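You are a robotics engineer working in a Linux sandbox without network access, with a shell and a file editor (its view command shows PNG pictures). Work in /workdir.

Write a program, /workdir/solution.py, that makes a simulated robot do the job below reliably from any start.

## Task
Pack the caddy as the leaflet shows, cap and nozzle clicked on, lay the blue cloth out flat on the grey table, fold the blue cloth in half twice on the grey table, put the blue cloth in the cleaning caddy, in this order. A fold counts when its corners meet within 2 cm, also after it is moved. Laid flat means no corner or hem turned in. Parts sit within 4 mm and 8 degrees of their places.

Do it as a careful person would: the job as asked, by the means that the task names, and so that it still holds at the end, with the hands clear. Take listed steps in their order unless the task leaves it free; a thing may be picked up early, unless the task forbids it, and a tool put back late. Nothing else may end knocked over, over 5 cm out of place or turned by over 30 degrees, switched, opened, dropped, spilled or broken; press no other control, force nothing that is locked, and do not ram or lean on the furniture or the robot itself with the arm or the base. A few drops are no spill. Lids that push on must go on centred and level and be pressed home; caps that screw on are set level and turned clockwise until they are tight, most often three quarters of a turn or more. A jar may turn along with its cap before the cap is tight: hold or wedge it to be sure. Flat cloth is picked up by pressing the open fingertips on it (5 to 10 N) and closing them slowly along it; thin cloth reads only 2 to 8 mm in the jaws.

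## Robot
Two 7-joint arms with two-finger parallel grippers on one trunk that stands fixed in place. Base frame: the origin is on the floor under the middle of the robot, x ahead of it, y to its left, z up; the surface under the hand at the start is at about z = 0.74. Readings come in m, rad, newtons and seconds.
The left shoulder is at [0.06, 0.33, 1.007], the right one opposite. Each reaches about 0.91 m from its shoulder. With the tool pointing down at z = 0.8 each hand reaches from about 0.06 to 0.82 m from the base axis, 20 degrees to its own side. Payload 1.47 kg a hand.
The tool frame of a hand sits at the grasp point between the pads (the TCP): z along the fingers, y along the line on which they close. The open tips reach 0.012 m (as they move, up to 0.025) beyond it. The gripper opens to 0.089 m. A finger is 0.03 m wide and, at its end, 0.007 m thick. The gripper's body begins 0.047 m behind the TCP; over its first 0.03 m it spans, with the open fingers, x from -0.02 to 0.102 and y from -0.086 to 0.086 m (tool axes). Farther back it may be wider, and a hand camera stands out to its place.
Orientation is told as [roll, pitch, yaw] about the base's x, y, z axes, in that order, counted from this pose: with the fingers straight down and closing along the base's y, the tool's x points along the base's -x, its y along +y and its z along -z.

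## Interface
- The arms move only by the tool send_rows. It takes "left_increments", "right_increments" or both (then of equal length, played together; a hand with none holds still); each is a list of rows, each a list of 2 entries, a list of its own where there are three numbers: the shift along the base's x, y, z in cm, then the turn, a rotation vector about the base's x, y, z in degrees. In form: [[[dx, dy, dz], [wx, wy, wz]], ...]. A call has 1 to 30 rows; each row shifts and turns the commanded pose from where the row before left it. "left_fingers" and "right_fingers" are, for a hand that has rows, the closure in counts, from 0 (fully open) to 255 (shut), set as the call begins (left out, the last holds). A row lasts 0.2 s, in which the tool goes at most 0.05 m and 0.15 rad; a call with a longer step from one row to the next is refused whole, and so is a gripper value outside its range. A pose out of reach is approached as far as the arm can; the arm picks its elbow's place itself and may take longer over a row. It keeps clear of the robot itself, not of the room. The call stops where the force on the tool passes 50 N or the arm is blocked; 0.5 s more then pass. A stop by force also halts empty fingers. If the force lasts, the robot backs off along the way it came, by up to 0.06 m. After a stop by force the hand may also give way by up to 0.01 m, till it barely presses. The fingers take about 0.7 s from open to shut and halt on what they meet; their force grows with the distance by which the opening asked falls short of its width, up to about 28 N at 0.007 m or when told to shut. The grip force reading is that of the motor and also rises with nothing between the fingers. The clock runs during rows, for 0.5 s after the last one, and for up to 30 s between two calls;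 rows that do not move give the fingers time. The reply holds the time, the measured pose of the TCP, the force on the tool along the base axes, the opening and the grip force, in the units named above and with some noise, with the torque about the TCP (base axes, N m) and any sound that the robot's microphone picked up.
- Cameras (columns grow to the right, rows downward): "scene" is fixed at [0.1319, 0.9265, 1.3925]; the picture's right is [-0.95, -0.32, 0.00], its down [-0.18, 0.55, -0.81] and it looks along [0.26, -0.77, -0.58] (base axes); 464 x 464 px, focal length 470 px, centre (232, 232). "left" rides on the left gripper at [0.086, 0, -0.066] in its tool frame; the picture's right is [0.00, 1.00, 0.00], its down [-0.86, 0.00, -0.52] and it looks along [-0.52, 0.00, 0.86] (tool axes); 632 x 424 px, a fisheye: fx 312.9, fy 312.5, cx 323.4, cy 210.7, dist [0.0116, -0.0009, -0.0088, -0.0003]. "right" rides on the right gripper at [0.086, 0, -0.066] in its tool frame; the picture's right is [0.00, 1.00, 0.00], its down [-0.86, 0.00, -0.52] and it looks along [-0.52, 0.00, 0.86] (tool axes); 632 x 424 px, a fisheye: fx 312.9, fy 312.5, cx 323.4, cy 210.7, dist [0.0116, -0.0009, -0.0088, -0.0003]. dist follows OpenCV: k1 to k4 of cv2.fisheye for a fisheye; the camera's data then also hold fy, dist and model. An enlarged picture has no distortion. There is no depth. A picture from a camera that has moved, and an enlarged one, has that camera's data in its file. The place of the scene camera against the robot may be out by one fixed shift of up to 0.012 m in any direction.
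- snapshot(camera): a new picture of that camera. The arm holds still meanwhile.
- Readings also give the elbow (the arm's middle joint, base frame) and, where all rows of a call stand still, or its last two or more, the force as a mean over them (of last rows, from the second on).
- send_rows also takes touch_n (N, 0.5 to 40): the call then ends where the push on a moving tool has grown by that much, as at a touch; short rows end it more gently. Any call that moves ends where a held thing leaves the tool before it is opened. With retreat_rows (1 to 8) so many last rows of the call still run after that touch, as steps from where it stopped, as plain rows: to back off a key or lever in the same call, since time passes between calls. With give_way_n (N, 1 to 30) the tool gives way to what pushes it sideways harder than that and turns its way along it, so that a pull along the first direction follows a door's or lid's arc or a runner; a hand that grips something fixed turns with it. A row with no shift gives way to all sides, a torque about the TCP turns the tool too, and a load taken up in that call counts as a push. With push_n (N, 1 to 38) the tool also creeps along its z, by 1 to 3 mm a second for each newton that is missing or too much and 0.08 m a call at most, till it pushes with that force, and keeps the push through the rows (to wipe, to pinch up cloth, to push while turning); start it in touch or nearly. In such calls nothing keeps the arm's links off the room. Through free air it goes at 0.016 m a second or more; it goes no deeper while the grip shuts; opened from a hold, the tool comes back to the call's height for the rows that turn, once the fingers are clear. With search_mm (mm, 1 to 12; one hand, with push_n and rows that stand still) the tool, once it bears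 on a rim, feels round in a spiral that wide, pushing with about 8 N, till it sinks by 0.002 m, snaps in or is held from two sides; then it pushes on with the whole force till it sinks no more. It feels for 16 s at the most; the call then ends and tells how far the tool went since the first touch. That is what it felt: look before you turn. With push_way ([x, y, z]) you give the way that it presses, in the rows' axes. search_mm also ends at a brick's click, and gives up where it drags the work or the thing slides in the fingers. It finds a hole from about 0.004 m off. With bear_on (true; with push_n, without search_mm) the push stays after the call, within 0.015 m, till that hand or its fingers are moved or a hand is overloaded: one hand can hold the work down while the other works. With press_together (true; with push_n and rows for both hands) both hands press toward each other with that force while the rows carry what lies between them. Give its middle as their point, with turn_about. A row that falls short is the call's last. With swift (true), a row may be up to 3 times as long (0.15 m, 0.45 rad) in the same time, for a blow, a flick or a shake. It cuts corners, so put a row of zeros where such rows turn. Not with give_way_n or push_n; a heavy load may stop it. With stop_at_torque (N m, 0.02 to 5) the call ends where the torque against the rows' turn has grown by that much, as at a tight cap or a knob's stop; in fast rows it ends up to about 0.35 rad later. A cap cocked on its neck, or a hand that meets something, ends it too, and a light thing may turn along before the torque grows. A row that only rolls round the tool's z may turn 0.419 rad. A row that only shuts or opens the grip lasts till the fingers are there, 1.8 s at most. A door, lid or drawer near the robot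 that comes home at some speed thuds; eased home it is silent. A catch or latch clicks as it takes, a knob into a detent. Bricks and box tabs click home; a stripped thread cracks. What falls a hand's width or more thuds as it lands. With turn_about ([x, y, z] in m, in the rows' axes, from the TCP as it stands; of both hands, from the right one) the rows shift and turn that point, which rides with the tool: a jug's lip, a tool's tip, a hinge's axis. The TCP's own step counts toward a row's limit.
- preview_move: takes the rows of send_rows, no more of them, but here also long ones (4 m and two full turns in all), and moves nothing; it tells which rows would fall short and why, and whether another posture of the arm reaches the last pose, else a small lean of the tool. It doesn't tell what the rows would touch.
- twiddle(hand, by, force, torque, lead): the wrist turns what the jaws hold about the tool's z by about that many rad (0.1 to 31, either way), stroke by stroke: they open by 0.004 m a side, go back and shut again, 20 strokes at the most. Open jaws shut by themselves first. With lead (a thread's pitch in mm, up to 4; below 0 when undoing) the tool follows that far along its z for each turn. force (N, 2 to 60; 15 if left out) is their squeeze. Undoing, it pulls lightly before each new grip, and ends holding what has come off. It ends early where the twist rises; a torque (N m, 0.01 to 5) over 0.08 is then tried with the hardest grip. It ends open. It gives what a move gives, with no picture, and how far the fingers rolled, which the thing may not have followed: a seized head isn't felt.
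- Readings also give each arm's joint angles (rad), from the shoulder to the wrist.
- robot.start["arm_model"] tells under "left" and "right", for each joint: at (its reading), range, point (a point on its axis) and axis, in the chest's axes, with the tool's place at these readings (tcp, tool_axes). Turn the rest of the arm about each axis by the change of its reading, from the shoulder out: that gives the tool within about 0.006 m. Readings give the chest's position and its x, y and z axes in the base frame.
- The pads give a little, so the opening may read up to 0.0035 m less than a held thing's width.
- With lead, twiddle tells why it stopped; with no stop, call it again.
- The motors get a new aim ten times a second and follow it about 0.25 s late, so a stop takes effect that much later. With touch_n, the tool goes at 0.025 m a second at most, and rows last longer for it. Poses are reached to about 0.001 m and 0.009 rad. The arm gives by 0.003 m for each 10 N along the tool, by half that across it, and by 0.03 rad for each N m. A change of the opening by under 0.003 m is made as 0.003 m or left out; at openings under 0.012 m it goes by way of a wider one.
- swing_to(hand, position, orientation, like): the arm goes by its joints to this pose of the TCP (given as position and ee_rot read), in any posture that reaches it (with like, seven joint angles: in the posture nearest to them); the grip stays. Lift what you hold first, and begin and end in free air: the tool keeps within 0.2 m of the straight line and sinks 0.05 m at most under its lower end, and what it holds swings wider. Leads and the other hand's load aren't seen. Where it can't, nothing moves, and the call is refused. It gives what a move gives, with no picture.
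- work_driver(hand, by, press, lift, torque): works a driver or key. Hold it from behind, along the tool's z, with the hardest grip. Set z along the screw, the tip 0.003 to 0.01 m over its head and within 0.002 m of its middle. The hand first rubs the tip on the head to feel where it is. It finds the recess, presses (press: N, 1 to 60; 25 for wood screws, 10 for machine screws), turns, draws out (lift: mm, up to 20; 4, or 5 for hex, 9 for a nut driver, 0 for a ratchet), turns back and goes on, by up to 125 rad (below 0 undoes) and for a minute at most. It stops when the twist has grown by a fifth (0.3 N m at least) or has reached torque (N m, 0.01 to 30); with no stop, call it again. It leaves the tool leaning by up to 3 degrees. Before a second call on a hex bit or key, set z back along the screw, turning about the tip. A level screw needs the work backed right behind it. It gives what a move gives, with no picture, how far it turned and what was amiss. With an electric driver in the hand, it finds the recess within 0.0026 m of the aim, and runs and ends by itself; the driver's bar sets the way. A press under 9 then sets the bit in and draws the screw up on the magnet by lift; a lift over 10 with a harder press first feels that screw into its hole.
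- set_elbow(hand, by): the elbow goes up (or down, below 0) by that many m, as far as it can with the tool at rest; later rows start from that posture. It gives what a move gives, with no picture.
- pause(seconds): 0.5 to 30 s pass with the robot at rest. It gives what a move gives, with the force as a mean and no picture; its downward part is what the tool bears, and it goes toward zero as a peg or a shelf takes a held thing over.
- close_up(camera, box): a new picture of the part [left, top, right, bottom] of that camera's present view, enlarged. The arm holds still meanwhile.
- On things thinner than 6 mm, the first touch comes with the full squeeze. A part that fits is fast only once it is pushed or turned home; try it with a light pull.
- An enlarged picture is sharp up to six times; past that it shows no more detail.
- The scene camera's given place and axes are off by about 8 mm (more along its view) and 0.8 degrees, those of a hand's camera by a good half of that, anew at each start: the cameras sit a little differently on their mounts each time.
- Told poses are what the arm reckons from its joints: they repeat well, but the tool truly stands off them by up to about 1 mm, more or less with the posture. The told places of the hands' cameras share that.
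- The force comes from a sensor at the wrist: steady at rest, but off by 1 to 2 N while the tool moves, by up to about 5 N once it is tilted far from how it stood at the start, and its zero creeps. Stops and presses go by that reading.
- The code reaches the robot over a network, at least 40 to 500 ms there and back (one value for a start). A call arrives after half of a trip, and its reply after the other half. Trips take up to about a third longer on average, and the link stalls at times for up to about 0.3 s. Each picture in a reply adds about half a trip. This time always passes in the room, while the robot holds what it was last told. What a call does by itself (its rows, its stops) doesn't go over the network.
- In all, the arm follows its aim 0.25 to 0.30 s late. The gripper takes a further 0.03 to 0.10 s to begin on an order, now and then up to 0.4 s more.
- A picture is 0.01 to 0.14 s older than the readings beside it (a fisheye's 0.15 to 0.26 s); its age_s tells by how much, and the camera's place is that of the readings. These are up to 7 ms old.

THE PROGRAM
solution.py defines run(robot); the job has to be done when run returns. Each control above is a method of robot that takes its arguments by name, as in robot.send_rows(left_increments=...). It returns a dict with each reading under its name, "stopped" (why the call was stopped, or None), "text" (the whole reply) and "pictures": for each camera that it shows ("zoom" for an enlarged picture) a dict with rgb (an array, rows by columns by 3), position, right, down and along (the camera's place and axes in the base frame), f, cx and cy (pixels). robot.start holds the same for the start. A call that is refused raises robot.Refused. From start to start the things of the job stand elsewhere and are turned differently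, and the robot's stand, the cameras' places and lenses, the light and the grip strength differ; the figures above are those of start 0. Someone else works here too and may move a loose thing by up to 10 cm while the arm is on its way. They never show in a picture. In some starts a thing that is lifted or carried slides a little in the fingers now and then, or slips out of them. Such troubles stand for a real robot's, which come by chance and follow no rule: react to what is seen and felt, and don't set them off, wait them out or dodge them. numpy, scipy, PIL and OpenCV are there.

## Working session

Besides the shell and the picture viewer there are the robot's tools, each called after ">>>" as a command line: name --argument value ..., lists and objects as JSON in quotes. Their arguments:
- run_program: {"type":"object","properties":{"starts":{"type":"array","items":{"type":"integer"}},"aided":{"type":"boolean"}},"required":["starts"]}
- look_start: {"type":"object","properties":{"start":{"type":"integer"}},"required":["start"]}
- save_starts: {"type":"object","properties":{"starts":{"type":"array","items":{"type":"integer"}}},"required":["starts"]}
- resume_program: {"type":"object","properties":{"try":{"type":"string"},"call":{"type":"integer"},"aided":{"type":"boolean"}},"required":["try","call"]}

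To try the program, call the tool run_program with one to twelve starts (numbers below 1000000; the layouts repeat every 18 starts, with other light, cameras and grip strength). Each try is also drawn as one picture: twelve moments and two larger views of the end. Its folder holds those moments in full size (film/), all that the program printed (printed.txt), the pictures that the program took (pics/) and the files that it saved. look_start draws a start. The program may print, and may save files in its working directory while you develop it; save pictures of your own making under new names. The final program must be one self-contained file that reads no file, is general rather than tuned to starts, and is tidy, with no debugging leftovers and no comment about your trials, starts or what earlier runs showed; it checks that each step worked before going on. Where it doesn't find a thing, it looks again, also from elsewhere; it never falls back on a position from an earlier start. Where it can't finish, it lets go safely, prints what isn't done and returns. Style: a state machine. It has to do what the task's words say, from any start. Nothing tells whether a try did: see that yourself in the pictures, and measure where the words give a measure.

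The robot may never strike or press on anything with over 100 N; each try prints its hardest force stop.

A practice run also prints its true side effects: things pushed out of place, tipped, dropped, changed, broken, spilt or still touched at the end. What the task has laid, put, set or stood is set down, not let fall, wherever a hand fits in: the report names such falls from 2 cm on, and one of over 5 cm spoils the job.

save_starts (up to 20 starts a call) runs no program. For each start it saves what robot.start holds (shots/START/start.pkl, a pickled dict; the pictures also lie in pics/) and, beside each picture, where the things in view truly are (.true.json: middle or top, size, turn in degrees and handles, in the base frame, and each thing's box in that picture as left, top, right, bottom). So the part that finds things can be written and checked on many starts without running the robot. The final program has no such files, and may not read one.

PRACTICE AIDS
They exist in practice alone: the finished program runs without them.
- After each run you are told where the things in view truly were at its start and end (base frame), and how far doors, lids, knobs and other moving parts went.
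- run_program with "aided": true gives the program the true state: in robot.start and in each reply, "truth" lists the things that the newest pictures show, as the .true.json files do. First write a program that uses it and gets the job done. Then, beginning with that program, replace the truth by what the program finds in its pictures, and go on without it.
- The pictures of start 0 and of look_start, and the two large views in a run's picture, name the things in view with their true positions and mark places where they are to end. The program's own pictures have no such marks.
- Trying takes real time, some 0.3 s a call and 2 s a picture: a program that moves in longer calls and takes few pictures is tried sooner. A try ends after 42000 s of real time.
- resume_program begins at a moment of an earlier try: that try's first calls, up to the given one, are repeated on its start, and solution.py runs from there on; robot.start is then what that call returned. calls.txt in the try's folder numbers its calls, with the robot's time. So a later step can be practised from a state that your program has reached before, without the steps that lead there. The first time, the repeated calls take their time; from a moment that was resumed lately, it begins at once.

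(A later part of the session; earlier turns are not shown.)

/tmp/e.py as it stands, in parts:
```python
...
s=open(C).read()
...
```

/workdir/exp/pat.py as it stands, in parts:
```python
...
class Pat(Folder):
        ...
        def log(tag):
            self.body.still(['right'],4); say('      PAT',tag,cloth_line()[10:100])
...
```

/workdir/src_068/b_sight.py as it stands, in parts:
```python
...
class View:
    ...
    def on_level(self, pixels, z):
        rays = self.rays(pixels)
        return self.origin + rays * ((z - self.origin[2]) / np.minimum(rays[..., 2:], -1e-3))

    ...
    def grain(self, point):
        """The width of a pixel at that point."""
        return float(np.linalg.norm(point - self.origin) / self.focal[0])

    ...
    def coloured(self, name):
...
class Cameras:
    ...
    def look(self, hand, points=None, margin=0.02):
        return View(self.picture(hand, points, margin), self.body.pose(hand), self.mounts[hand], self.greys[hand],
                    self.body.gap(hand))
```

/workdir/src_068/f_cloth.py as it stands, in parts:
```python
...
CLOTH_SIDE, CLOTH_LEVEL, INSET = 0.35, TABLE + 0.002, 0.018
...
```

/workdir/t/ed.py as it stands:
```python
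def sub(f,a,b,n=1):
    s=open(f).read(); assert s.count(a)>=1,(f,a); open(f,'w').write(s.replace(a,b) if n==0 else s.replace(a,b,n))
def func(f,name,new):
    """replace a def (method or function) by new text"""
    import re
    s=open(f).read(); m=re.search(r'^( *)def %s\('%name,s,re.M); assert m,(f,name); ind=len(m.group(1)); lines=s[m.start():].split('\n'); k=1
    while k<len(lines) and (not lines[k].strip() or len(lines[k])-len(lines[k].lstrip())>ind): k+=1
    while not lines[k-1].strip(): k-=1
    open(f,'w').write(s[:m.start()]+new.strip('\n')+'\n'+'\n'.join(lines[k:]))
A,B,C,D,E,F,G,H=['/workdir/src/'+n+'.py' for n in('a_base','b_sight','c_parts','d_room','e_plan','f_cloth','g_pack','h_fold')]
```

View /workdir/v/a.png

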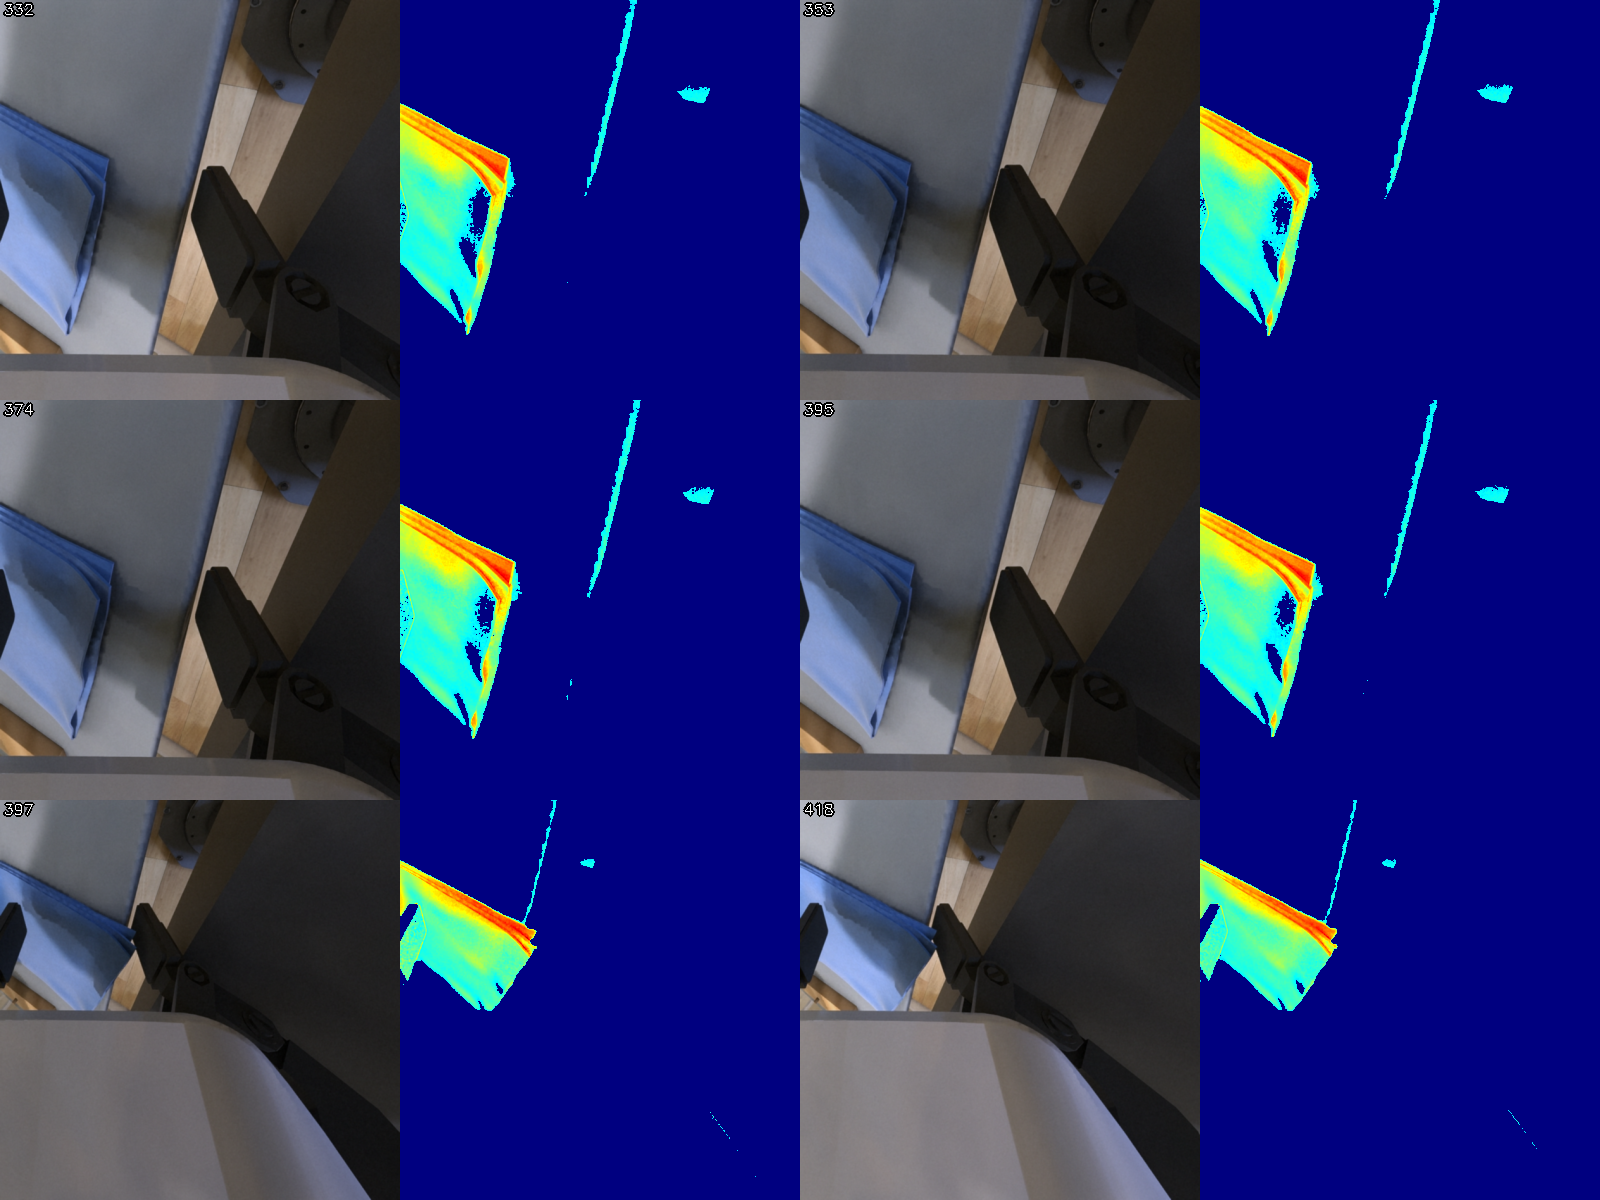

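```bash
cd /workdir && python3 - <<'E'
exec(open('/workdir/t/ed.py').read())
func(H,'see_overhang','''
    def see_overhang(self, expected):
        """The open corner as the right hand sees it from the side: how near the layers reach, and how far to the right.
        Narrow streaks and separate patches don't count, since the table's rim and the floor may look blue too."""
        view = self.cameras.look("right", expected, 0.05)
        _, patches, stats, _ = cv2.connectedComponentsWithStats(np.uint8(view.coloured("blue")))
        disc = cv2.getStructuringElement(cv2.MORPH_ELLIPSE, (int(0.005 / view.grain(expected)) | 1,) * 2)
        largest = 1 + np.argmax(np.r_[stats[1:, cv2.CC_STAT_AREA], 0])
        blue = cv2.morphologyEx(np.uint8(patches == largest), cv2.MORPH_OPEN, disc)
        points = view.on_level(np.argwhere(blue)[:, ::-1], CLOTH_LEVEL)
        points = points[np.linalg.norm(points - expected, axis=1) < 0.05]
        if len(points) < 100:
            return None
        x = points[:, 0].min()
        return np.array([x, points[points[:, 0] < x + 0.015, 1].min(), CLOTH_LEVEL])
''')
E
python3 t/vu.py 6 300 069_start212:-18 069_start204:-12
```

```text
(no output)
```

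View /workdir/v/a.png

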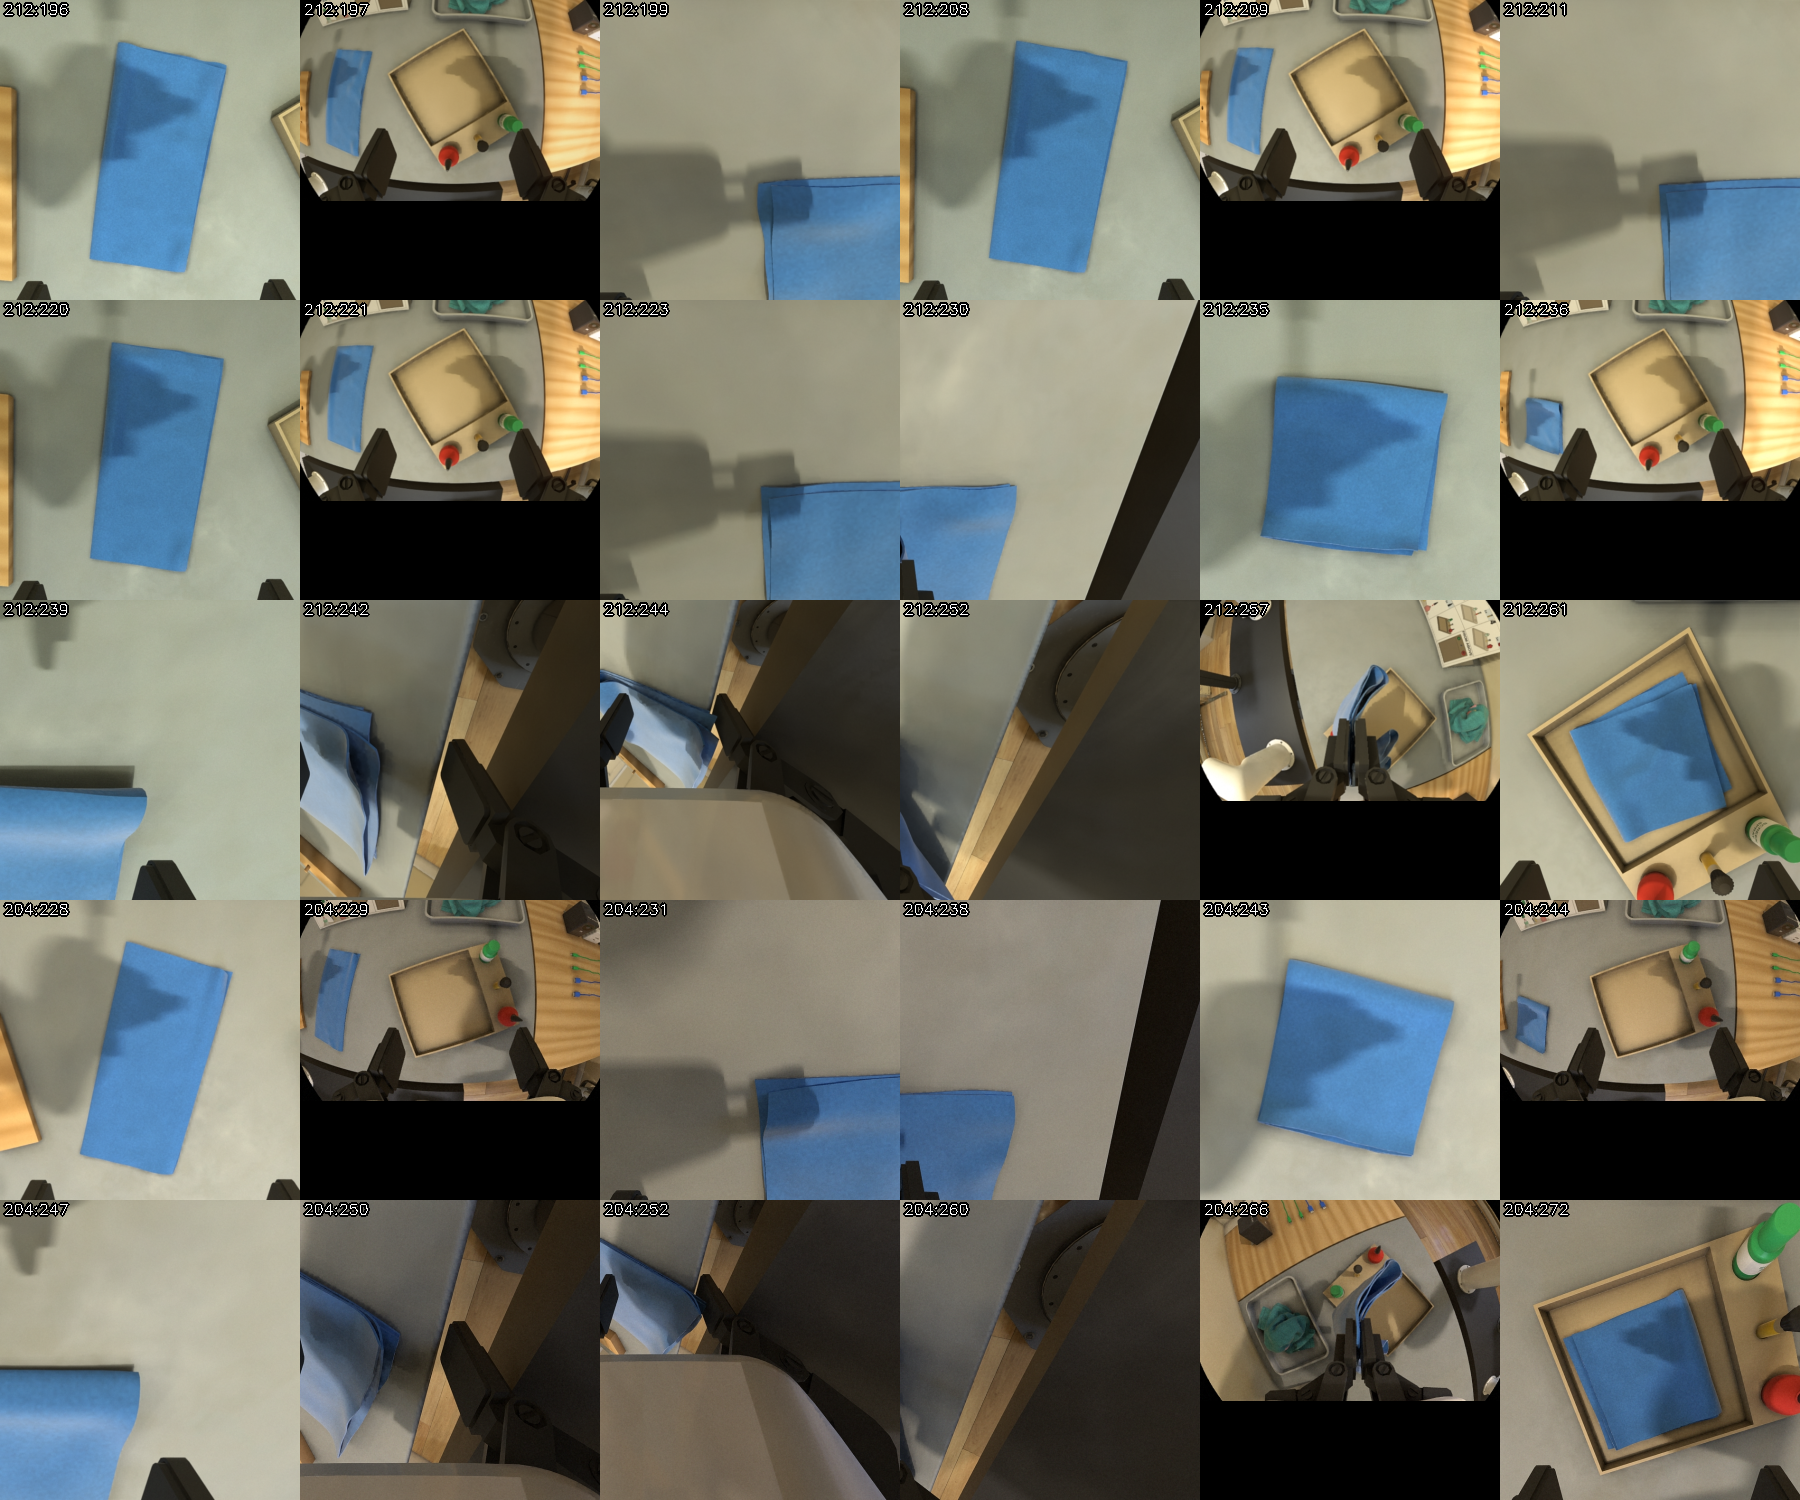

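```bash
cd /workdir; cat t/sp.py; ls exp
```

```text
import re,glob,sys,numpy as np
np.set_printoptions(linewidth=200,suppress=True,precision=1)
R=[]
for f in sorted(glob.glob('/workdir/runs/0[5-9]*/log.txt')):
    if int(f.split('/')[3][:3])<int(sys.argv[1]): continue
    L=open(f).read(); g=lambda s:(re.findall(r'%s gaps[^\n]*SPREAD xy (\d+) 3d (\d+) (\[\[.*?\]\])'%s,L) or [None])[-1]
    S=[g(s) for s in('PUSH_TO_EDGE','TAKE_FOLDED','HOIST_FOLDED','STOW_FOLDED','CHECK_STOWED')]
    if S[0] and S[4]:
        R.append(S); print(f.split('/')[3].replace('_start',' '),*['%s/%s'%s[:2] if s else '-' for s in S],S[0][2].replace(' ',''),(S[3] or 'xx-')[2].replace(' ',''),S[4][2].replace(' ',''))
_v.py
c1.py
c2.py
cl.py
d1.py
de.py
e1.py
e10.py
e11.py
e2.py
e3.py
e4.py
e5.py
e6.py
e7.py
e8.py
e9.py
ear.py
f1.py
f1a.py
f2.py
f2a.py
force.py
fs.py
full.py
k1.py
lib10.py
lib11.py
lib8.py
m1.py
m2.py
nz1.py
nz5.py
p1.py
pat.py
r1.py
r2.py
r24.py
r3.py
r4.py
r5.py
r51.py
r6.py
r7.py
rigid.py
rlib.py
rs.py
s1.py
s1a.py
st.py
uf.py
```

```bash
cd /workdir && cat exp/c1.py exp/full.py exp/de.py; cat src/dev.py src/dev2.py | cut -c1-220
```

```text
def ti(v): return np.round(1000*np.asarray(v)).astype(int)
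def CT():
    t=truth('blue cloth'); return (np.array(t['own_corners']),t) if t else (None,None)
def cloth_line():
    C,t=CT()
    if C is None: return ''
    d=lambda i,j:np.linalg.norm(C[i]-C[j]); sp=max(d(i,j) for i in range(4) for j in range(4))
    s='open %.2f top %d '%(t['lies_open'],1000*(t['top_z']-.74))
    if sp<.1: m=at_height(C.mean(0),C[:,2].min()); return s+'SPREAD xy %d 3d %d %s at %s'%(1000*max(np.linalg.norm((p-q)[:2]) for p in C for q in C),1000*sp,ti(C-m).tolist(),ti(m))
    for a,b,c,e in((0,3,1,2),(0,1,3,2)):
        if d(a,b)+d(c,e)<.15: return s+'MISS %d %d %s %s'%(1000*d(a,b),1000*d(c,e),ti(C[b]-C[a]),ti(C[e]-C[c]))
    return s+'C %s'%ti(C-[0,0,.74]).tolist()
def cerr(c):
    C,t=CT()
    if c is None: return 'None'
    if C is None: return '?'
    e=np.linalg.norm((C-c.point)[:,:2],axis=1); return ('C%d%s'%(e.argmin(),ti(c.point-C[e.argmin()])[:2]) if e.min()<.025 else '--')+' s%.2f'%c.score
def _quad(s,o,*a): q=s.quad; say('      quad',None if q is None else 'len %s dents %s tips %s %s'%(ti(q.lengths),ti(q.dents),ti(np.linalg.norm(q.tips-q.points,axis=1)),[cerr(Corner(p,0,0))[:-6] for p in q.points]),'#%d'%_N[0])
wrap(Folder,'look_at_folded',_quad)
wrap(Folder,'holds_cloth',lambda s,r,hs:say('      holds',[(h[0],round(1000*s.body.gap(h),1),round(float(s.body.at(h)[2]),4)) for h in hs]))
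wrap(ClothPlanner,'strip_place',lambda s,r,*a:say('      strip',r.middle-.087*r.out,'turn %d'%np.degrees(azimuth_of(-r.out))))
wrap(ClothPlanner,'stowing',lambda s,r,*a:say('      stow way %d own %s cam %d ease %.2f'%(np.degrees(azimuth_of(r[1])),np.sign(s.room.slabs[CADDY].own(s.room.slabs[CADDY].centre+r[1]))[:2],np.degrees(azimuth_of(r[0][0][1][:,0])),s.ease([{'right':r[0]}],.04)[0])))
CLOTHLIM=[4,260]
def drive2(job,state,stop=None):
    try:
        while state and state.__name__!=stop:
            b=job.body; n=state.__name__
            if n=='after_packing': job.t0=b.reading['time_s']
            if hasattr(job,'t0'):
                say('#%d t=%.0f real=%.0f %s'%(_N[0],b.reading['time_s'],time.time()-_T0,n.upper()),'gaps %.1f %.1f apart %d'%(1000*b.gap('left'),1000*b.gap('right'),1000*np.linalg.norm(b.at('left')-b.at('right'))),cloth_line())
                if b.reading['time_s']-job.t0>CLOTHLIM[1] or job.attempts['find two corners of the cloth']>CLOTHLIM[0]: raise GiveUp('dev limit')
            else:
                h=job.trip.hand if job.trip else 'left'
                say('#%d t=%.1f real=%.0f %s %s | %s %s gap %.1f'%(_N[0],b.reading['time_s'],time.time()-_T0,n.upper(),getattr(job.part,'name',''),h[0],b.at(h),1000*b.gap(h)))
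                if b.reading['time_s']>LIMIT[0] or sum(job.attempts.values())>LIMIT[1] or any(v>LIMIT[2] for k,v in job.attempts.items() if k.startswith('find')):
                    say('GIVEUP dev limit',dict(job.attempts)); print('RIGID LIMIT',job.part.name)
                    if job.held is not None: raise GiveUp('holding')
                    state=job.after_packing; continue
            try: state=state()
            except GiveUp as e:
                if hasattr(job,'t0'): raise
                say('GIVEUP',e); print('GIVEUP',e); state=job.after_packing
    except GiveUp as e: say('GIVEUP',e); print('GIVEUP',e)
    finally: pickle.dump(_VIEWS,open('views.pkl','wb'))
    print(len(job.room.packed),'packed',job.steps_done,'done t=%.0f'%job.body.reading['time_s'],cloth_line()[:60])
class ClothOnly(Folder):
    def next_part(self): return self.after_packing
wrap(Outline,'square_corner',lambda s,r,*a:say('      square',cerr(r),'blunt %d'%(1000*s.distance_to(r.point)) if r else '',cloth_line()[14:],'#%d'%_N[0]))
wrap(Worker,'confirm_slab',lambda s,r,sl,*a:hasattr(s,'t0') and say('      confirm',r,'%.2f'%s.room.slabs[sl].score,s.room.slabs[sl].centre,(truth('cleaning caddy') or {}).get('centre')))
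def rep(j,tag): say('      REP',tag,'gap %.1f z %.3f'%(1000*j.body.gap('right'),j.body.at('right')[2]),cloth_line())
wrap(Folder,'see_pinch',lambda s,r,h,*a:say('      pinch',h,cerr(r),'#%d'%_N[0]))
def _ch(s,r,pl,o):
    al=sorted([*s.whole_hems(o),*s.part_hems(o)],key=lambda h:-h[0])
    say('      choose',r.__name__,[(h[0],cerr(p),'' if p.at_corner else 'P') for h,p in s.pinches.items()],*(['out %d'%np.degrees(azimuth_of(s.hem.out)),ti(s.hem.middle)[:2]] if s.hem else []),'#%d'%_N[0],'top',*['%.2f/%d %s %s;'%(m,w,cerr(p['left'])[:2],cerr(p['right'])[:2]) for m,w,p,_ in al[:3]])
wrap(Folder,'choose_hem',_ch)
wrap(Folder,'see_overhang',lambda s,r,e:say('      overhang',None if r is None else ti(r)[:2],'expected',ti(e)[:2],'tip',ti(s.body.at('right')-under_edge(.194,0,.7205)[0]),'C',ti(CT()[0]).tolist() if CT()[0] is not None else '','#%d'%_N[0]))
CLOTHLIM[:]=[7,480]
wrap(ClothPlanner,'side_to_lift',lambda s,r,q,*a:say('      lift side %d skew %d'%(np.degrees(azimuth_of(r)),1000*q.skew(r))))
def experiment(robot):
    j=Folder(robot); drive2(j,j.look_round)
wrap(ClothPlanner,'side_to_lift',lambda s,r,q,*a:say('      lift side %d skew %d'%(np.degrees(azimuth_of(r)),1000*q.skew(r))))
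wrap(Outline,'has_ear',lambda s,r:say('      ear',r))
class Ear(ClothOnly):
    def close_second_fold(self):
        if self.attempts["fold the cloth again"]==1:
            self.let_end_go(self.flap[1]); self.attempts["fold the cloth again"]=3; return self.check_first_fold
        return super().close_second_fold()
    def unfold(self): raise GiveUp('unfold')
    def push_to_edge(self): return None
def experiment(robot):
    CLOTHLIM[:]=[4,300]
    j=Ear(robot); drive2(j,j.look_round)

# ---- dev helpers
import time, pickle, traceback
np.set_printoptions(precision=4,suppress=True,linewidth=220)
_LOG=open('log.txt','w'); _T0=time.time(); _N=[0]; _CALLS=[]; _LAST=[None]
def say(*a):
    print(*a,file=_LOG); _LOG.flush()
_call=Body.call
def _logged(self,name,**k):
    r=_call(self,name,**k); _N[0]+=1; _LAST[0]=r
    _CALLS.append((_N[0],name,k,{a:b for a,b in r.items() if a not in('pictures',)},None))
    if r.get('stopped'): say('   #%d %s STOP %s'%(_N[0],name,r['stopped'][:110]))
    extra=[l for l in r['text'].split('\n') if not l.startswith(('left_','right_','chest','time_s','left joints','right joints','taken')) and 'of its own' not in l and 'stops so far' not in l and l[:40]!=(r.get('stopped'
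    if extra: say('   #%d %s TEXT %s'%(_N[0],name,' | '.join(extra)[:300]))
    return r
Body.call=_logged
def show(b,tag,hands=HANDS):
    r=b.reading
    say('#%d t=%.1f real=%.0f %s'%(_N[0],r['time_s'],time.time()-_T0,tag),*['| %s %s F%s gap %.4f gf %.0f'%(h[0],r[h+'_position'],r[h+'_force'],r[h+'_finger_gap'],r[h+'_grip_force']) for h in hands])
def truth(name,r=None):
    for t in (r or _LAST[0]).get('truth',[]):
        if t['name']==name and 'centre' in t: return t
def zoom(b,cam,point,half):
    v=View(b.robot.start['pictures'][cam]); u=v.pixels(point)
    if cam!='scene':
        p0,R0=np.array(b.robot.start[cam+'_position']),Rotation.from_euler('xyz',b.robot.start[cam+'_ee_rot']).as_matrix()@TOOL_DOWN
        p,R=b.pose(cam); u=v.pixels(p0+R0@R.T@(np.asarray(point)-p))
    H,W=v.rgb.shape[:2]; u=np.clip(u,half,[W-half,H-half])
    return b.call('close_up',camera=cam,box=[int(u[0]-half),int(u[1]-half),int(u[0]+half),int(u[1]+half)])
def dump(): pickle.dump(_CALLS,open('calls.pkl','wb'))
import os
START=int(os.getcwd().split('start')[-1].split('_')[0])
def layout(robot):
    c=truth('blue cloth',robot.start)['centre']
    C=[[0.446,-0.007],[0.441,0.025],[0.444,-0.023],[0.359,-0.024],[0.41,0.029],[0.45,0.09],[0.413,-0.066],[0.484,-0.026],[0.444,-0.012],[0.418,0.067],[0.441,0.042],[0.369,-0.01],[0.493,-0.031],[0.392,-0.056],[0.391,0.142
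    return int(np.argmin(np.linalg.norm(np.array(C)-c[:2],axis=1)))
def run(robot):
    try: experiment(robot)
    except Exception: say(traceback.format_exc()); print(traceback.format_exc()[-300:])
    dump()

# ---- dev wrappers
TN={SPRAY:'screen spray',BLOWER:'air blower',CAP:'spray cap',NOZZLE:'blower nozzle',BRUSH:'keyboard brush'}
def mm(v): return np.round(1000*np.asarray(v),1)
def err(p):
    t=truth(TN[p.part]) if p is not None else None
    if p is None: return 'None'
    return '%s s%.2f %s t%.1f'%(p.part.name,p.score,p.centre,np.degrees(p.tilt))+(' ERR%s T%d'%(mm(p.centre-t['centre']),t['tilt']) if t else '')
_VIEWS=[]
def wrap(cls,name,after):
    f=getattr(cls,name)
    def g(self,*a,**k):
        r=f(self,*a,**k); after(self,r,*a,**k); return r
    g.__name__=name; setattr(cls,name,g)
def hold(h): return 'az%d ln%d c%.2f o%d'%(np.degrees(azimuth_of(np.cross(UP,h.R[:,1])))%360,np.degrees(np.arctan2(h.R[2,0],-h.R[2,2])),h.cost,1000*h.opening)
def trip(t): return 'NO PLAN' if t is None else '%s g%d/%d %.2f: %s > %s'%(t.hand,np.degrees(t.grip.slant),1000*t.grip.height,t.cost,hold(t.pick),hold(t.place))+(' FINAL' if t.final else ' @%.2f,%.2f'%tuple(t.target.cent
wrap(Packer,'plan',lambda s,r:say('      plan',trip(r)))
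wrap(Packer,'see_part',lambda s,r,*a:say('      see',err(r)))
_sh=Packer.see_held
def _see_held(s,v):
    n=s.in_hand(); r=_sh(s,v); say('      held nominal',err(n),'| fit',err(r),'d_tool',mm((r.centre-n.centre)@v.tool[1]),'dang %.1f'%np.degrees(angle(r.axis,n.axis))); return r
Packer.see_held=_see_held
wrap(Packer,'press',lambda s,r,h,f,*a,**k:say('      press',f,k,'z %.4f'%s.body.at(h)[2],'F',s.body.force(h),'gap %.1f'%(1000*s.body.gap(h)),s.clicked,(truth(TN[s.part]) or {}).get('centre')))
wrap(Worker,'change_posture',lambda s,r,h,*a:say('      change_posture',h,s.body.at(h),s.body.joints(h)))
def _seat(s,r,v):
    t=truth('cleaning caddy'); l=s.room.slabs[CADDY]; line='      seat %s caddy s%.2f'%(r,l.score)
    if t and s.part in HOLES: line+=' hole ERR%s'%mm(l.place([*HOLES[s.part][:2],0])-Laid(CADDY,at_height(t['centre'],.769),np.radians(t['yaw'])).place([*HOLES[s.part][:2],0]))
    if s.part in BASES: line+=' base '+err(s.room.parts[BASES[s.part][0]])
    say(line)
wrap(Packer,'see_seat',_seat)
wrap(Packer,'feel_down',lambda s,r,h,*a:say('      down %.1f'%(1000*r),'F',s.body.force(h)))
wrap(Packer,'is_seated',lambda s,r,p:say('      seated',r,err(p),'off',mm(p.centre-seat_of(p.part,s.room).centre)) if np.linalg.norm(p.centre-seat_of(p.part,s.room).centre)<.05 else None)
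wrap(Worker,'see_slab',lambda s,r,slab,v,*a:say('      slab',slab.colour,r,*([s.room.slabs[slab].centre,round(np.degrees(s.room.slabs[slab].yaw)),'%.2f'%s.room.slabs[slab].score] if r else [])))
wrap(Worker,'see_parts',lambda s,r,v:say('      parts',' | '.join(err(p) for k,p in s.room.parts.items() if k not in s.room.packed)))
wrap(Cameras,'calibrate',lambda s,r,h:say('      calib',h,mm(s.mounts[h][:3]),np.degrees(s.mounts[h][3:]).round(2),s.greys[h]))
def _travel(s,r,goals,*a,**k):
    for h,(p,R) in goals.items():
        if not r: say('      NOT ARRIVED',h,mm(s.body.at(h)-p),'q',s.body.joints(h),'want',s.body.arms[h].posture(p,R))
wrap(Worker,'travel',_travel)
def _look(s,v,h,*a,**k): _VIEWS.append((_N[0],h,v.tool,v.gap,s.mounts[h],s.greys[h],_LAST[0].get('truth')))
wrap(Cameras,'look',_look)
LIMIT=[700,110,9]
def drive(job,state):
    try:
        while state:
            h=job.trip.hand if getattr(job,'trip',None) else 'left'; b=job.body
            say('#%d t=%.1f real=%.0f %s %s | %s %s gap %.1f'%(_N[0],b.reading['time_s'],time.time()-_T0,state.__name__.upper(),getattr(job.part,'name',''),h[0],b.at(h),1000*b.gap(h)))
            if b.reading['time_s']>LIMIT[0] or sum(job.attempts.values())>LIMIT[1] or any(v>LIMIT[2] for k,v in job.attempts.items() if k.startswith('find')): raise GiveUp('dev limit %s'%dict(job.attempts))
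            state=state()
    except GiveUp as e: say('GIVEUP',e); print('GIVEUP',e)
    finally: pickle.dump(_VIEWS,open('views.pkl','wb'))
```

```bash
cd /workdir; cat exp/pat.py; cat > t/sp2.py <<'E'
# offsets of the four corners in the cloth's own frame (u: towards the hems of fold 2 = -forward ; v: open side), by stage
import re,glob,sys,numpy as np,ast
np.set_printoptions(linewidth=200,suppress=True,precision=1)
rows=[]
for f in sorted(glob.glob('/workdir/runs/0[5-9]*/log.txt')):
    if int(f.split('/')[3][:3])<int(sys.argv[1]): continue
    L=open(f).read(); g=lambda s:(re.findall(r'%s gaps[^\n]*SPREAD xy (\d+) 3d (\d+) (\[\[.*?\]\])'%s,L) or [None])[-1]
    S=[g(s) for s in('PUSH_TO_EDGE','TAKE_FOLDED','HOIST_FOLDED','CHECK_STOWED')]
    st=re.findall(r'strip .*? turn (\d+)',L); way=re.findall(r'stow way (-?\d+)',L); pl=re.findall(r'CLOSE_SECOND_FOLD gaps (\S+) (\S+)',L)
    if not(S[0] and S[1] and S[3] and st and way): continue
    t=np.radians(float(st[-1])); v=-np.array([np.cos(t),np.sin(t)]); u=np.array([v[1],-v[0]]); u*=-np.sign(u[0])
    w=np.radians(float(way[-1])); d=np.array([np.cos(w),np.sin(w)]); c=(u+v)/2**.5; a=w-np.arctan2(c[1],c[0]); Rz=np.array([[np.cos(a),-np.sin(a)],[np.sin(a),np.cos(a)]])
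    C=[np.array(ast.literal_eval(s[2]),float) for s in (S[0],S[1],S[3])]; o=np.argsort(C[0][:,2]+C[1][:,2]+.01*np.arange(4))
    def fr(C,R=np.eye(2)): D=C[o]-C[o[0]]; return np.c_[D[:,:2]@(R@u),D[:,:2]@(R@v),D[:,2]][1:]
    X=[fr(C[0]),fr(C[1]),fr(C[2],Rz)]; rows.append(X)
    if len(sys.argv)>2: print(f.split('/')[3].replace('_start',' '),'/'.join(pl[-1]),*['|'+' '.join('%d,%d,%d'%tuple(np.round(r)) for r in x) for x in X],'|',S[3][0],S[3][1])
X=np.array(rows); print(len(X))
for i,n in enumerate(('fold','edge','end')): print(n,'mean',X[:,i].mean(0).ravel(),'sd',X[:,i].std(0).ravel())
for a,b in ((0,1),(1,2)): D=X[:,b]-X[:,a]; print('delta',a,b,'mean',D.mean(0).ravel(),'sd',D.std(0).ravel())
E
python3 t/sp2.py 58 v
```

```text
CLOTHLIM[:]=[7,420]
wrap(ClothPlanner,'side_to_lift',lambda s,r,q,*a:say('      lift side %d skew %d'%(np.degrees(azimuth_of(r)),1000*q.skew(r))))
class Pat(Folder):
    def check_stowed(self):
        nxt=super().check_stowed()
        route,way=self.planner().stowing(); R=route[-1][1]
        caddy=self.room.slabs[CADDY]; tray=caddy.place(CADDY.pockets[0].mean(0))
        o=Outline(self.cameras.look("right", tray + 0.17 * SPOKES, 0.0), HOLE_FLOOR + 0.012)
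        c=o.points[(o.points@way).argmax()]
        say('      PAT corner',cerr(Corner(c,0,0)))
        R0=tool_axes(azimuth_of(way)+np.pi/2); arm=self.body.arms['right']
        if arm.slack(arm.posture(at_height(c,.78),R0))>.1 and arm.slack(arm.posture(at_height(c,.85),R0))>.1: R=R0
        def pose(d,z,gap=0):
            low=min((tip_length(gap)*R[:,2]+s*.015*R[:,0])[2] for s in(1,-1))
            return at_height(c-d*way-tip_length(gap)*R[:,2],z-low),R
        def log(tag):
            self.body.still(['right'],4); say('      PAT',tag,cloth_line()[10:100])
        log('start tilt%d'%np.degrees(angle(R[:,2],-UP)))
        self.travel({'right':pose(.03,.82)},gaps={'right':0})
        def press(d,z=.7545):
            self.go({'right':[pose(d,.785)]},.03); self.go({'right':[pose(d,z)]*3},.008); f=self.body.force('right')[2]; self.go({'right':[pose(d,.80)]},.015); log('press%d z%.4f F%.1f'%(1000*d,z,f))
        def wipe(d,e,z=.7555):
            self.go({'right':[pose(d,.785)]},.03); self.go({'right':[pose(d,z),pose(e,z)]},.008); f=self.body.force('right')[2]; self.go({'right':[pose(e,.80)]},.015); log('wipe%d z%.4f F%.1f'%(1000*d,z,f))
        todo=[lambda:press(.022),lambda:wipe(.06,.008),lambda:press(.055)]
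        for k in range(3): todo[(k+START)%3]()
        press(.03,.7505); wipe(.04,.012,.7525)
        return nxt
def experiment(robot):
    j=Pat(robot); drive2(j,j.look_round)
059 123 7.5/6.1 |2,4,2 5,4,12 3,2,16 |2,4,2 5,4,13 4,2,17 |3,2,2 4,9,9 1,4,10 | 9 13
059 131 8.1/7.5 |1,-14,0 -4,3,9 -6,4,9 |2,-14,0 -3,2,9 -6,3,9 |-2,-8,-1 -7,6,7 -11,5,9 | 14 17
059 135 8.4/6.8 |6,1,1 13,-6,7 11,-4,18 |5,0,1 13,-8,6 11,-4,17 |1,-3,3 4,-8,8 4,-9,11 | 10 14
059 137 7.7/13.3 |7,8,1 8,6,4 0,7,13 |6,8,1 8,5,4 1,7,13 |7,0,1 2,2,7 -4,1,15 | 10 17
059 142 9.1/6.5 |2,1,2 3,-4,10 1,-1,14 |2,1,1 3,-5,10 1,-2,14 |0,1,3 1,-2,10 -3,-1,13 | 4 13
059 143 6.7/8.5 |5,1,2 0,5,12 6,0,13 |4,1,2 1,4,12 7,-1,12 |2,-2,2 -3,3,10 2,-2,12 | 7 12
059 144 7.3/3.9 |7,6,1 9,-4,5 13,-2,15 |6,5,1 10,-5,5 13,-2,14 |7,-2,0 5,-9,10 7,-8,15 | 10 18
062 114 7.9/6.8 |7,-4,3 9,0,14 3,3,14 |7,-4,6 10,0,16 4,3,16 |5,-6,3 1,6,9 -7,9,9 | 18 19
062 122 6.7/3.5 |5,2,2 7,-7,4 6,-5,8 |6,2,2 9,-6,4 8,-4,9 |3,2,2 2,-8,7 0,-9,13 | 11 15
062 138 6.5/6.1 |3,-2,1 -4,4,6 7,1,8 |3,-2,1 -4,4,6 7,2,8 |6,-1,2 -3,0,19 3,3,11 | 9 19
062 147 8.1/6.8 |6,2,1 7,10,7 2,9,8 |7,1,1 9,10,7 4,8,8 |5,0,2 4,8,9 -1,8,8 | 10 12
062 152 8.1/6.7 |-20,-22,0 0,1,3 -3,-1,5 |-18,-23,2 2,1,5 -2,-1,7 |-5,-1,-5 -3,1,2 -4,0,4 | 4 9
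062 154 8.2/11.9 |5,-1,1 10,0,3 9,-1,5 |7,-1,1 9,-1,3 9,-1,5 |3,-1,3 4,-3,10 4,-7,15 | 8 17
062 159 6.8/3.2 |-2,8,1 5,-3,5 3,1,9 |-1,7,1 7,-2,6 5,0,10 |4,-2,2 6,-3,8 1,-2,15 | 6 15
062 40 6.7/3.2 |11,-4,1 10,6,3 11,-8,19 |11,-3,1 11,7,3 12,-9,19 |14,-11,1 12,-6,2 9,-17,9 | 18 21
063 161 7.9/6.8 |2,1,2 3,2,12 -1,5,14 |1,3,4 2,3,13 -2,6,15 |0,-1,2 2,-5,9 -2,0,8 | 6 10
063 162 6.6/3.1 |2,-6,2 12,-11,5 11,-7,13 |3,-2,1 15,-4,5 14,-1,11 |11,-2,1 12,-7,2 12,-5,7 | 13 14
063 163 7.1/5.9 |-8,1,0 3,4,11 0,6,13 |-8,1,0 3,4,11 0,6,13 |-4,1,-2 -6,8,8 -9,10,8 | 13 15
063 164 6.8/6.0 |3,7,1 0,6,12 -5,11,14 |2,7,1 1,5,12 -4,11,13 |5,1,5 0,4,12 -3,7,14 | 10 16
063 166 7.2/14.0 |4,-2,1 5,6,4 -1,5,5 |3,0,1 5,8,4 0,7,6 |11,-4,0 12,-3,10 6,-5,13 | 12 16
063 167 8.0/13.2 |3,-4,1 5,-5,7 -2,-4,14 |7,-5,1 9,-4,7 1,11,10 |4,-1,2 5,-2,7 -5,0,14 | 10 15
063 169 7.6/7.3 |8,4,2 9,2,9 8,3,11 |9,5,2 10,4,9 11,4,11 |5,2,2 4,-1,12 2,-2,15 | 5 15
063 171 9.9/5.4 |3,4,2 9,-4,6 7,0,17 |3,3,1 10,-5,6 9,-1,17 |3,-1,3 6,-9,8 5,-6,13 | 10 15
067 176 8.1/7.3 |3,0,1 3,-6,5 -8,1,18 |3,-1,2 4,-6,7 -7,1,21 |4,-1,1 2,-9,6 -5,-4,16 | 8 17
067 178 6.8/9.7 |3,1,2 2,5,10 -4,7,13 |1,1,2 3,5,9 -2,8,12 |1,-1,5 -4,5,10 -10,7,11 | 13 16
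067 181 7.2/7.2 |6,2,2 3,6,10 1,7,10 |6,1,2 3,5,10 1,7,10 |6,0,2 -6,7,10 -9,8,11 | 16 19
067 182 7.2/7.6 |0,2,2 5,0,10 8,-2,11 |1,2,2 6,1,11 9,-2,12 |-1,-1,2 3,-8,11 1,-11,14 | 11 18
067 183 7.2/8.4 |6,2,1 5,8,11 7,5,13 |5,1,1 5,8,10 6,5,11 |5,0,3 3,6,11 0,4,15 | 7 15
067 184 7.7/9.1 |3,3,2 1,5,5 -2,6,15 |2,0,2 1,4,5 -2,4,15 |2,0,3 0,1,6 -5,1,17 | 7 17
067 185 7.9/6.4 |4,8,1 -5,15,11 -1,12,12 |4,8,1 -5,15,11 -1,12,12 |8,0,2 -10,11,11 -6,9,9 | 21 23
067 186 7.6/7.6 |7,6,2 3,9,10 3,10,12 |7,6,1 4,9,10 4,11,12 |67,27,12 59,38,8 56,37,9 | 72 73
067 188 7.6/6.8 |3,2,2 3,3,9 5,2,11 |2,3,1 5,4,9 7,3,10 |1,-1,2 -4,8,7 -5,6,8 | 9 11
067 189 7.4/5.9 |3,3,2 9,-7,6 7,-3,15 |3,3,1 10,-7,6 8,-4,15 |1,0,3 0,-9,7 -2,-8,14 | 9 16
067 190 7.6/5.3 |9,-3,0 12,-9,13 15,-8,16 |7,-2,1 13,-9,13 15,-9,16 |7,1,2 8,-13,7 11,-16,7 | 19 20
067 191 8.0/8.0 |2,7,1 4,1,11 4,1,13 |3,6,1 4,0,11 5,0,13 |2,0,2 1,-2,12 -1,-3,15 | 4 15
35
fold mean [ 3.1  0.7  1.4  4.9  1.3  8.   3.3  1.8 12.4] sd [5.2 5.9 0.7 4.4 5.9 3.2 5.6 5.2 3.6]
edge mean [ 3.2  0.6  1.5  5.7  1.5  8.2  4.3  2.2 12.4] sd [4.8 5.9 1.1 4.7 5.7 3.3 5.6 5.3 3.6]
end mean [ 5.5 -0.4  2.1  3.3  0.5  8.6  0.9  0.1 11.6] sd [11.3  5.3  2.5 10.8  9.1  3.1 11.   9.4  3.2]
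delta 0 1 mean [ 0.1 -0.   0.1  0.8  0.2  0.2  0.9  0.5 -0. ] sd [1.1 1.  0.8 1.  1.5 0.7 1.  2.7 1.2]
delta 1 2 mean [ 2.2 -1.   0.6 -2.3 -1.   0.4 -3.3 -2.1 -0.7] sd [10.7  6.4  2.6 10.4  6.6  3.7 10.1  6.3  4.6]
```

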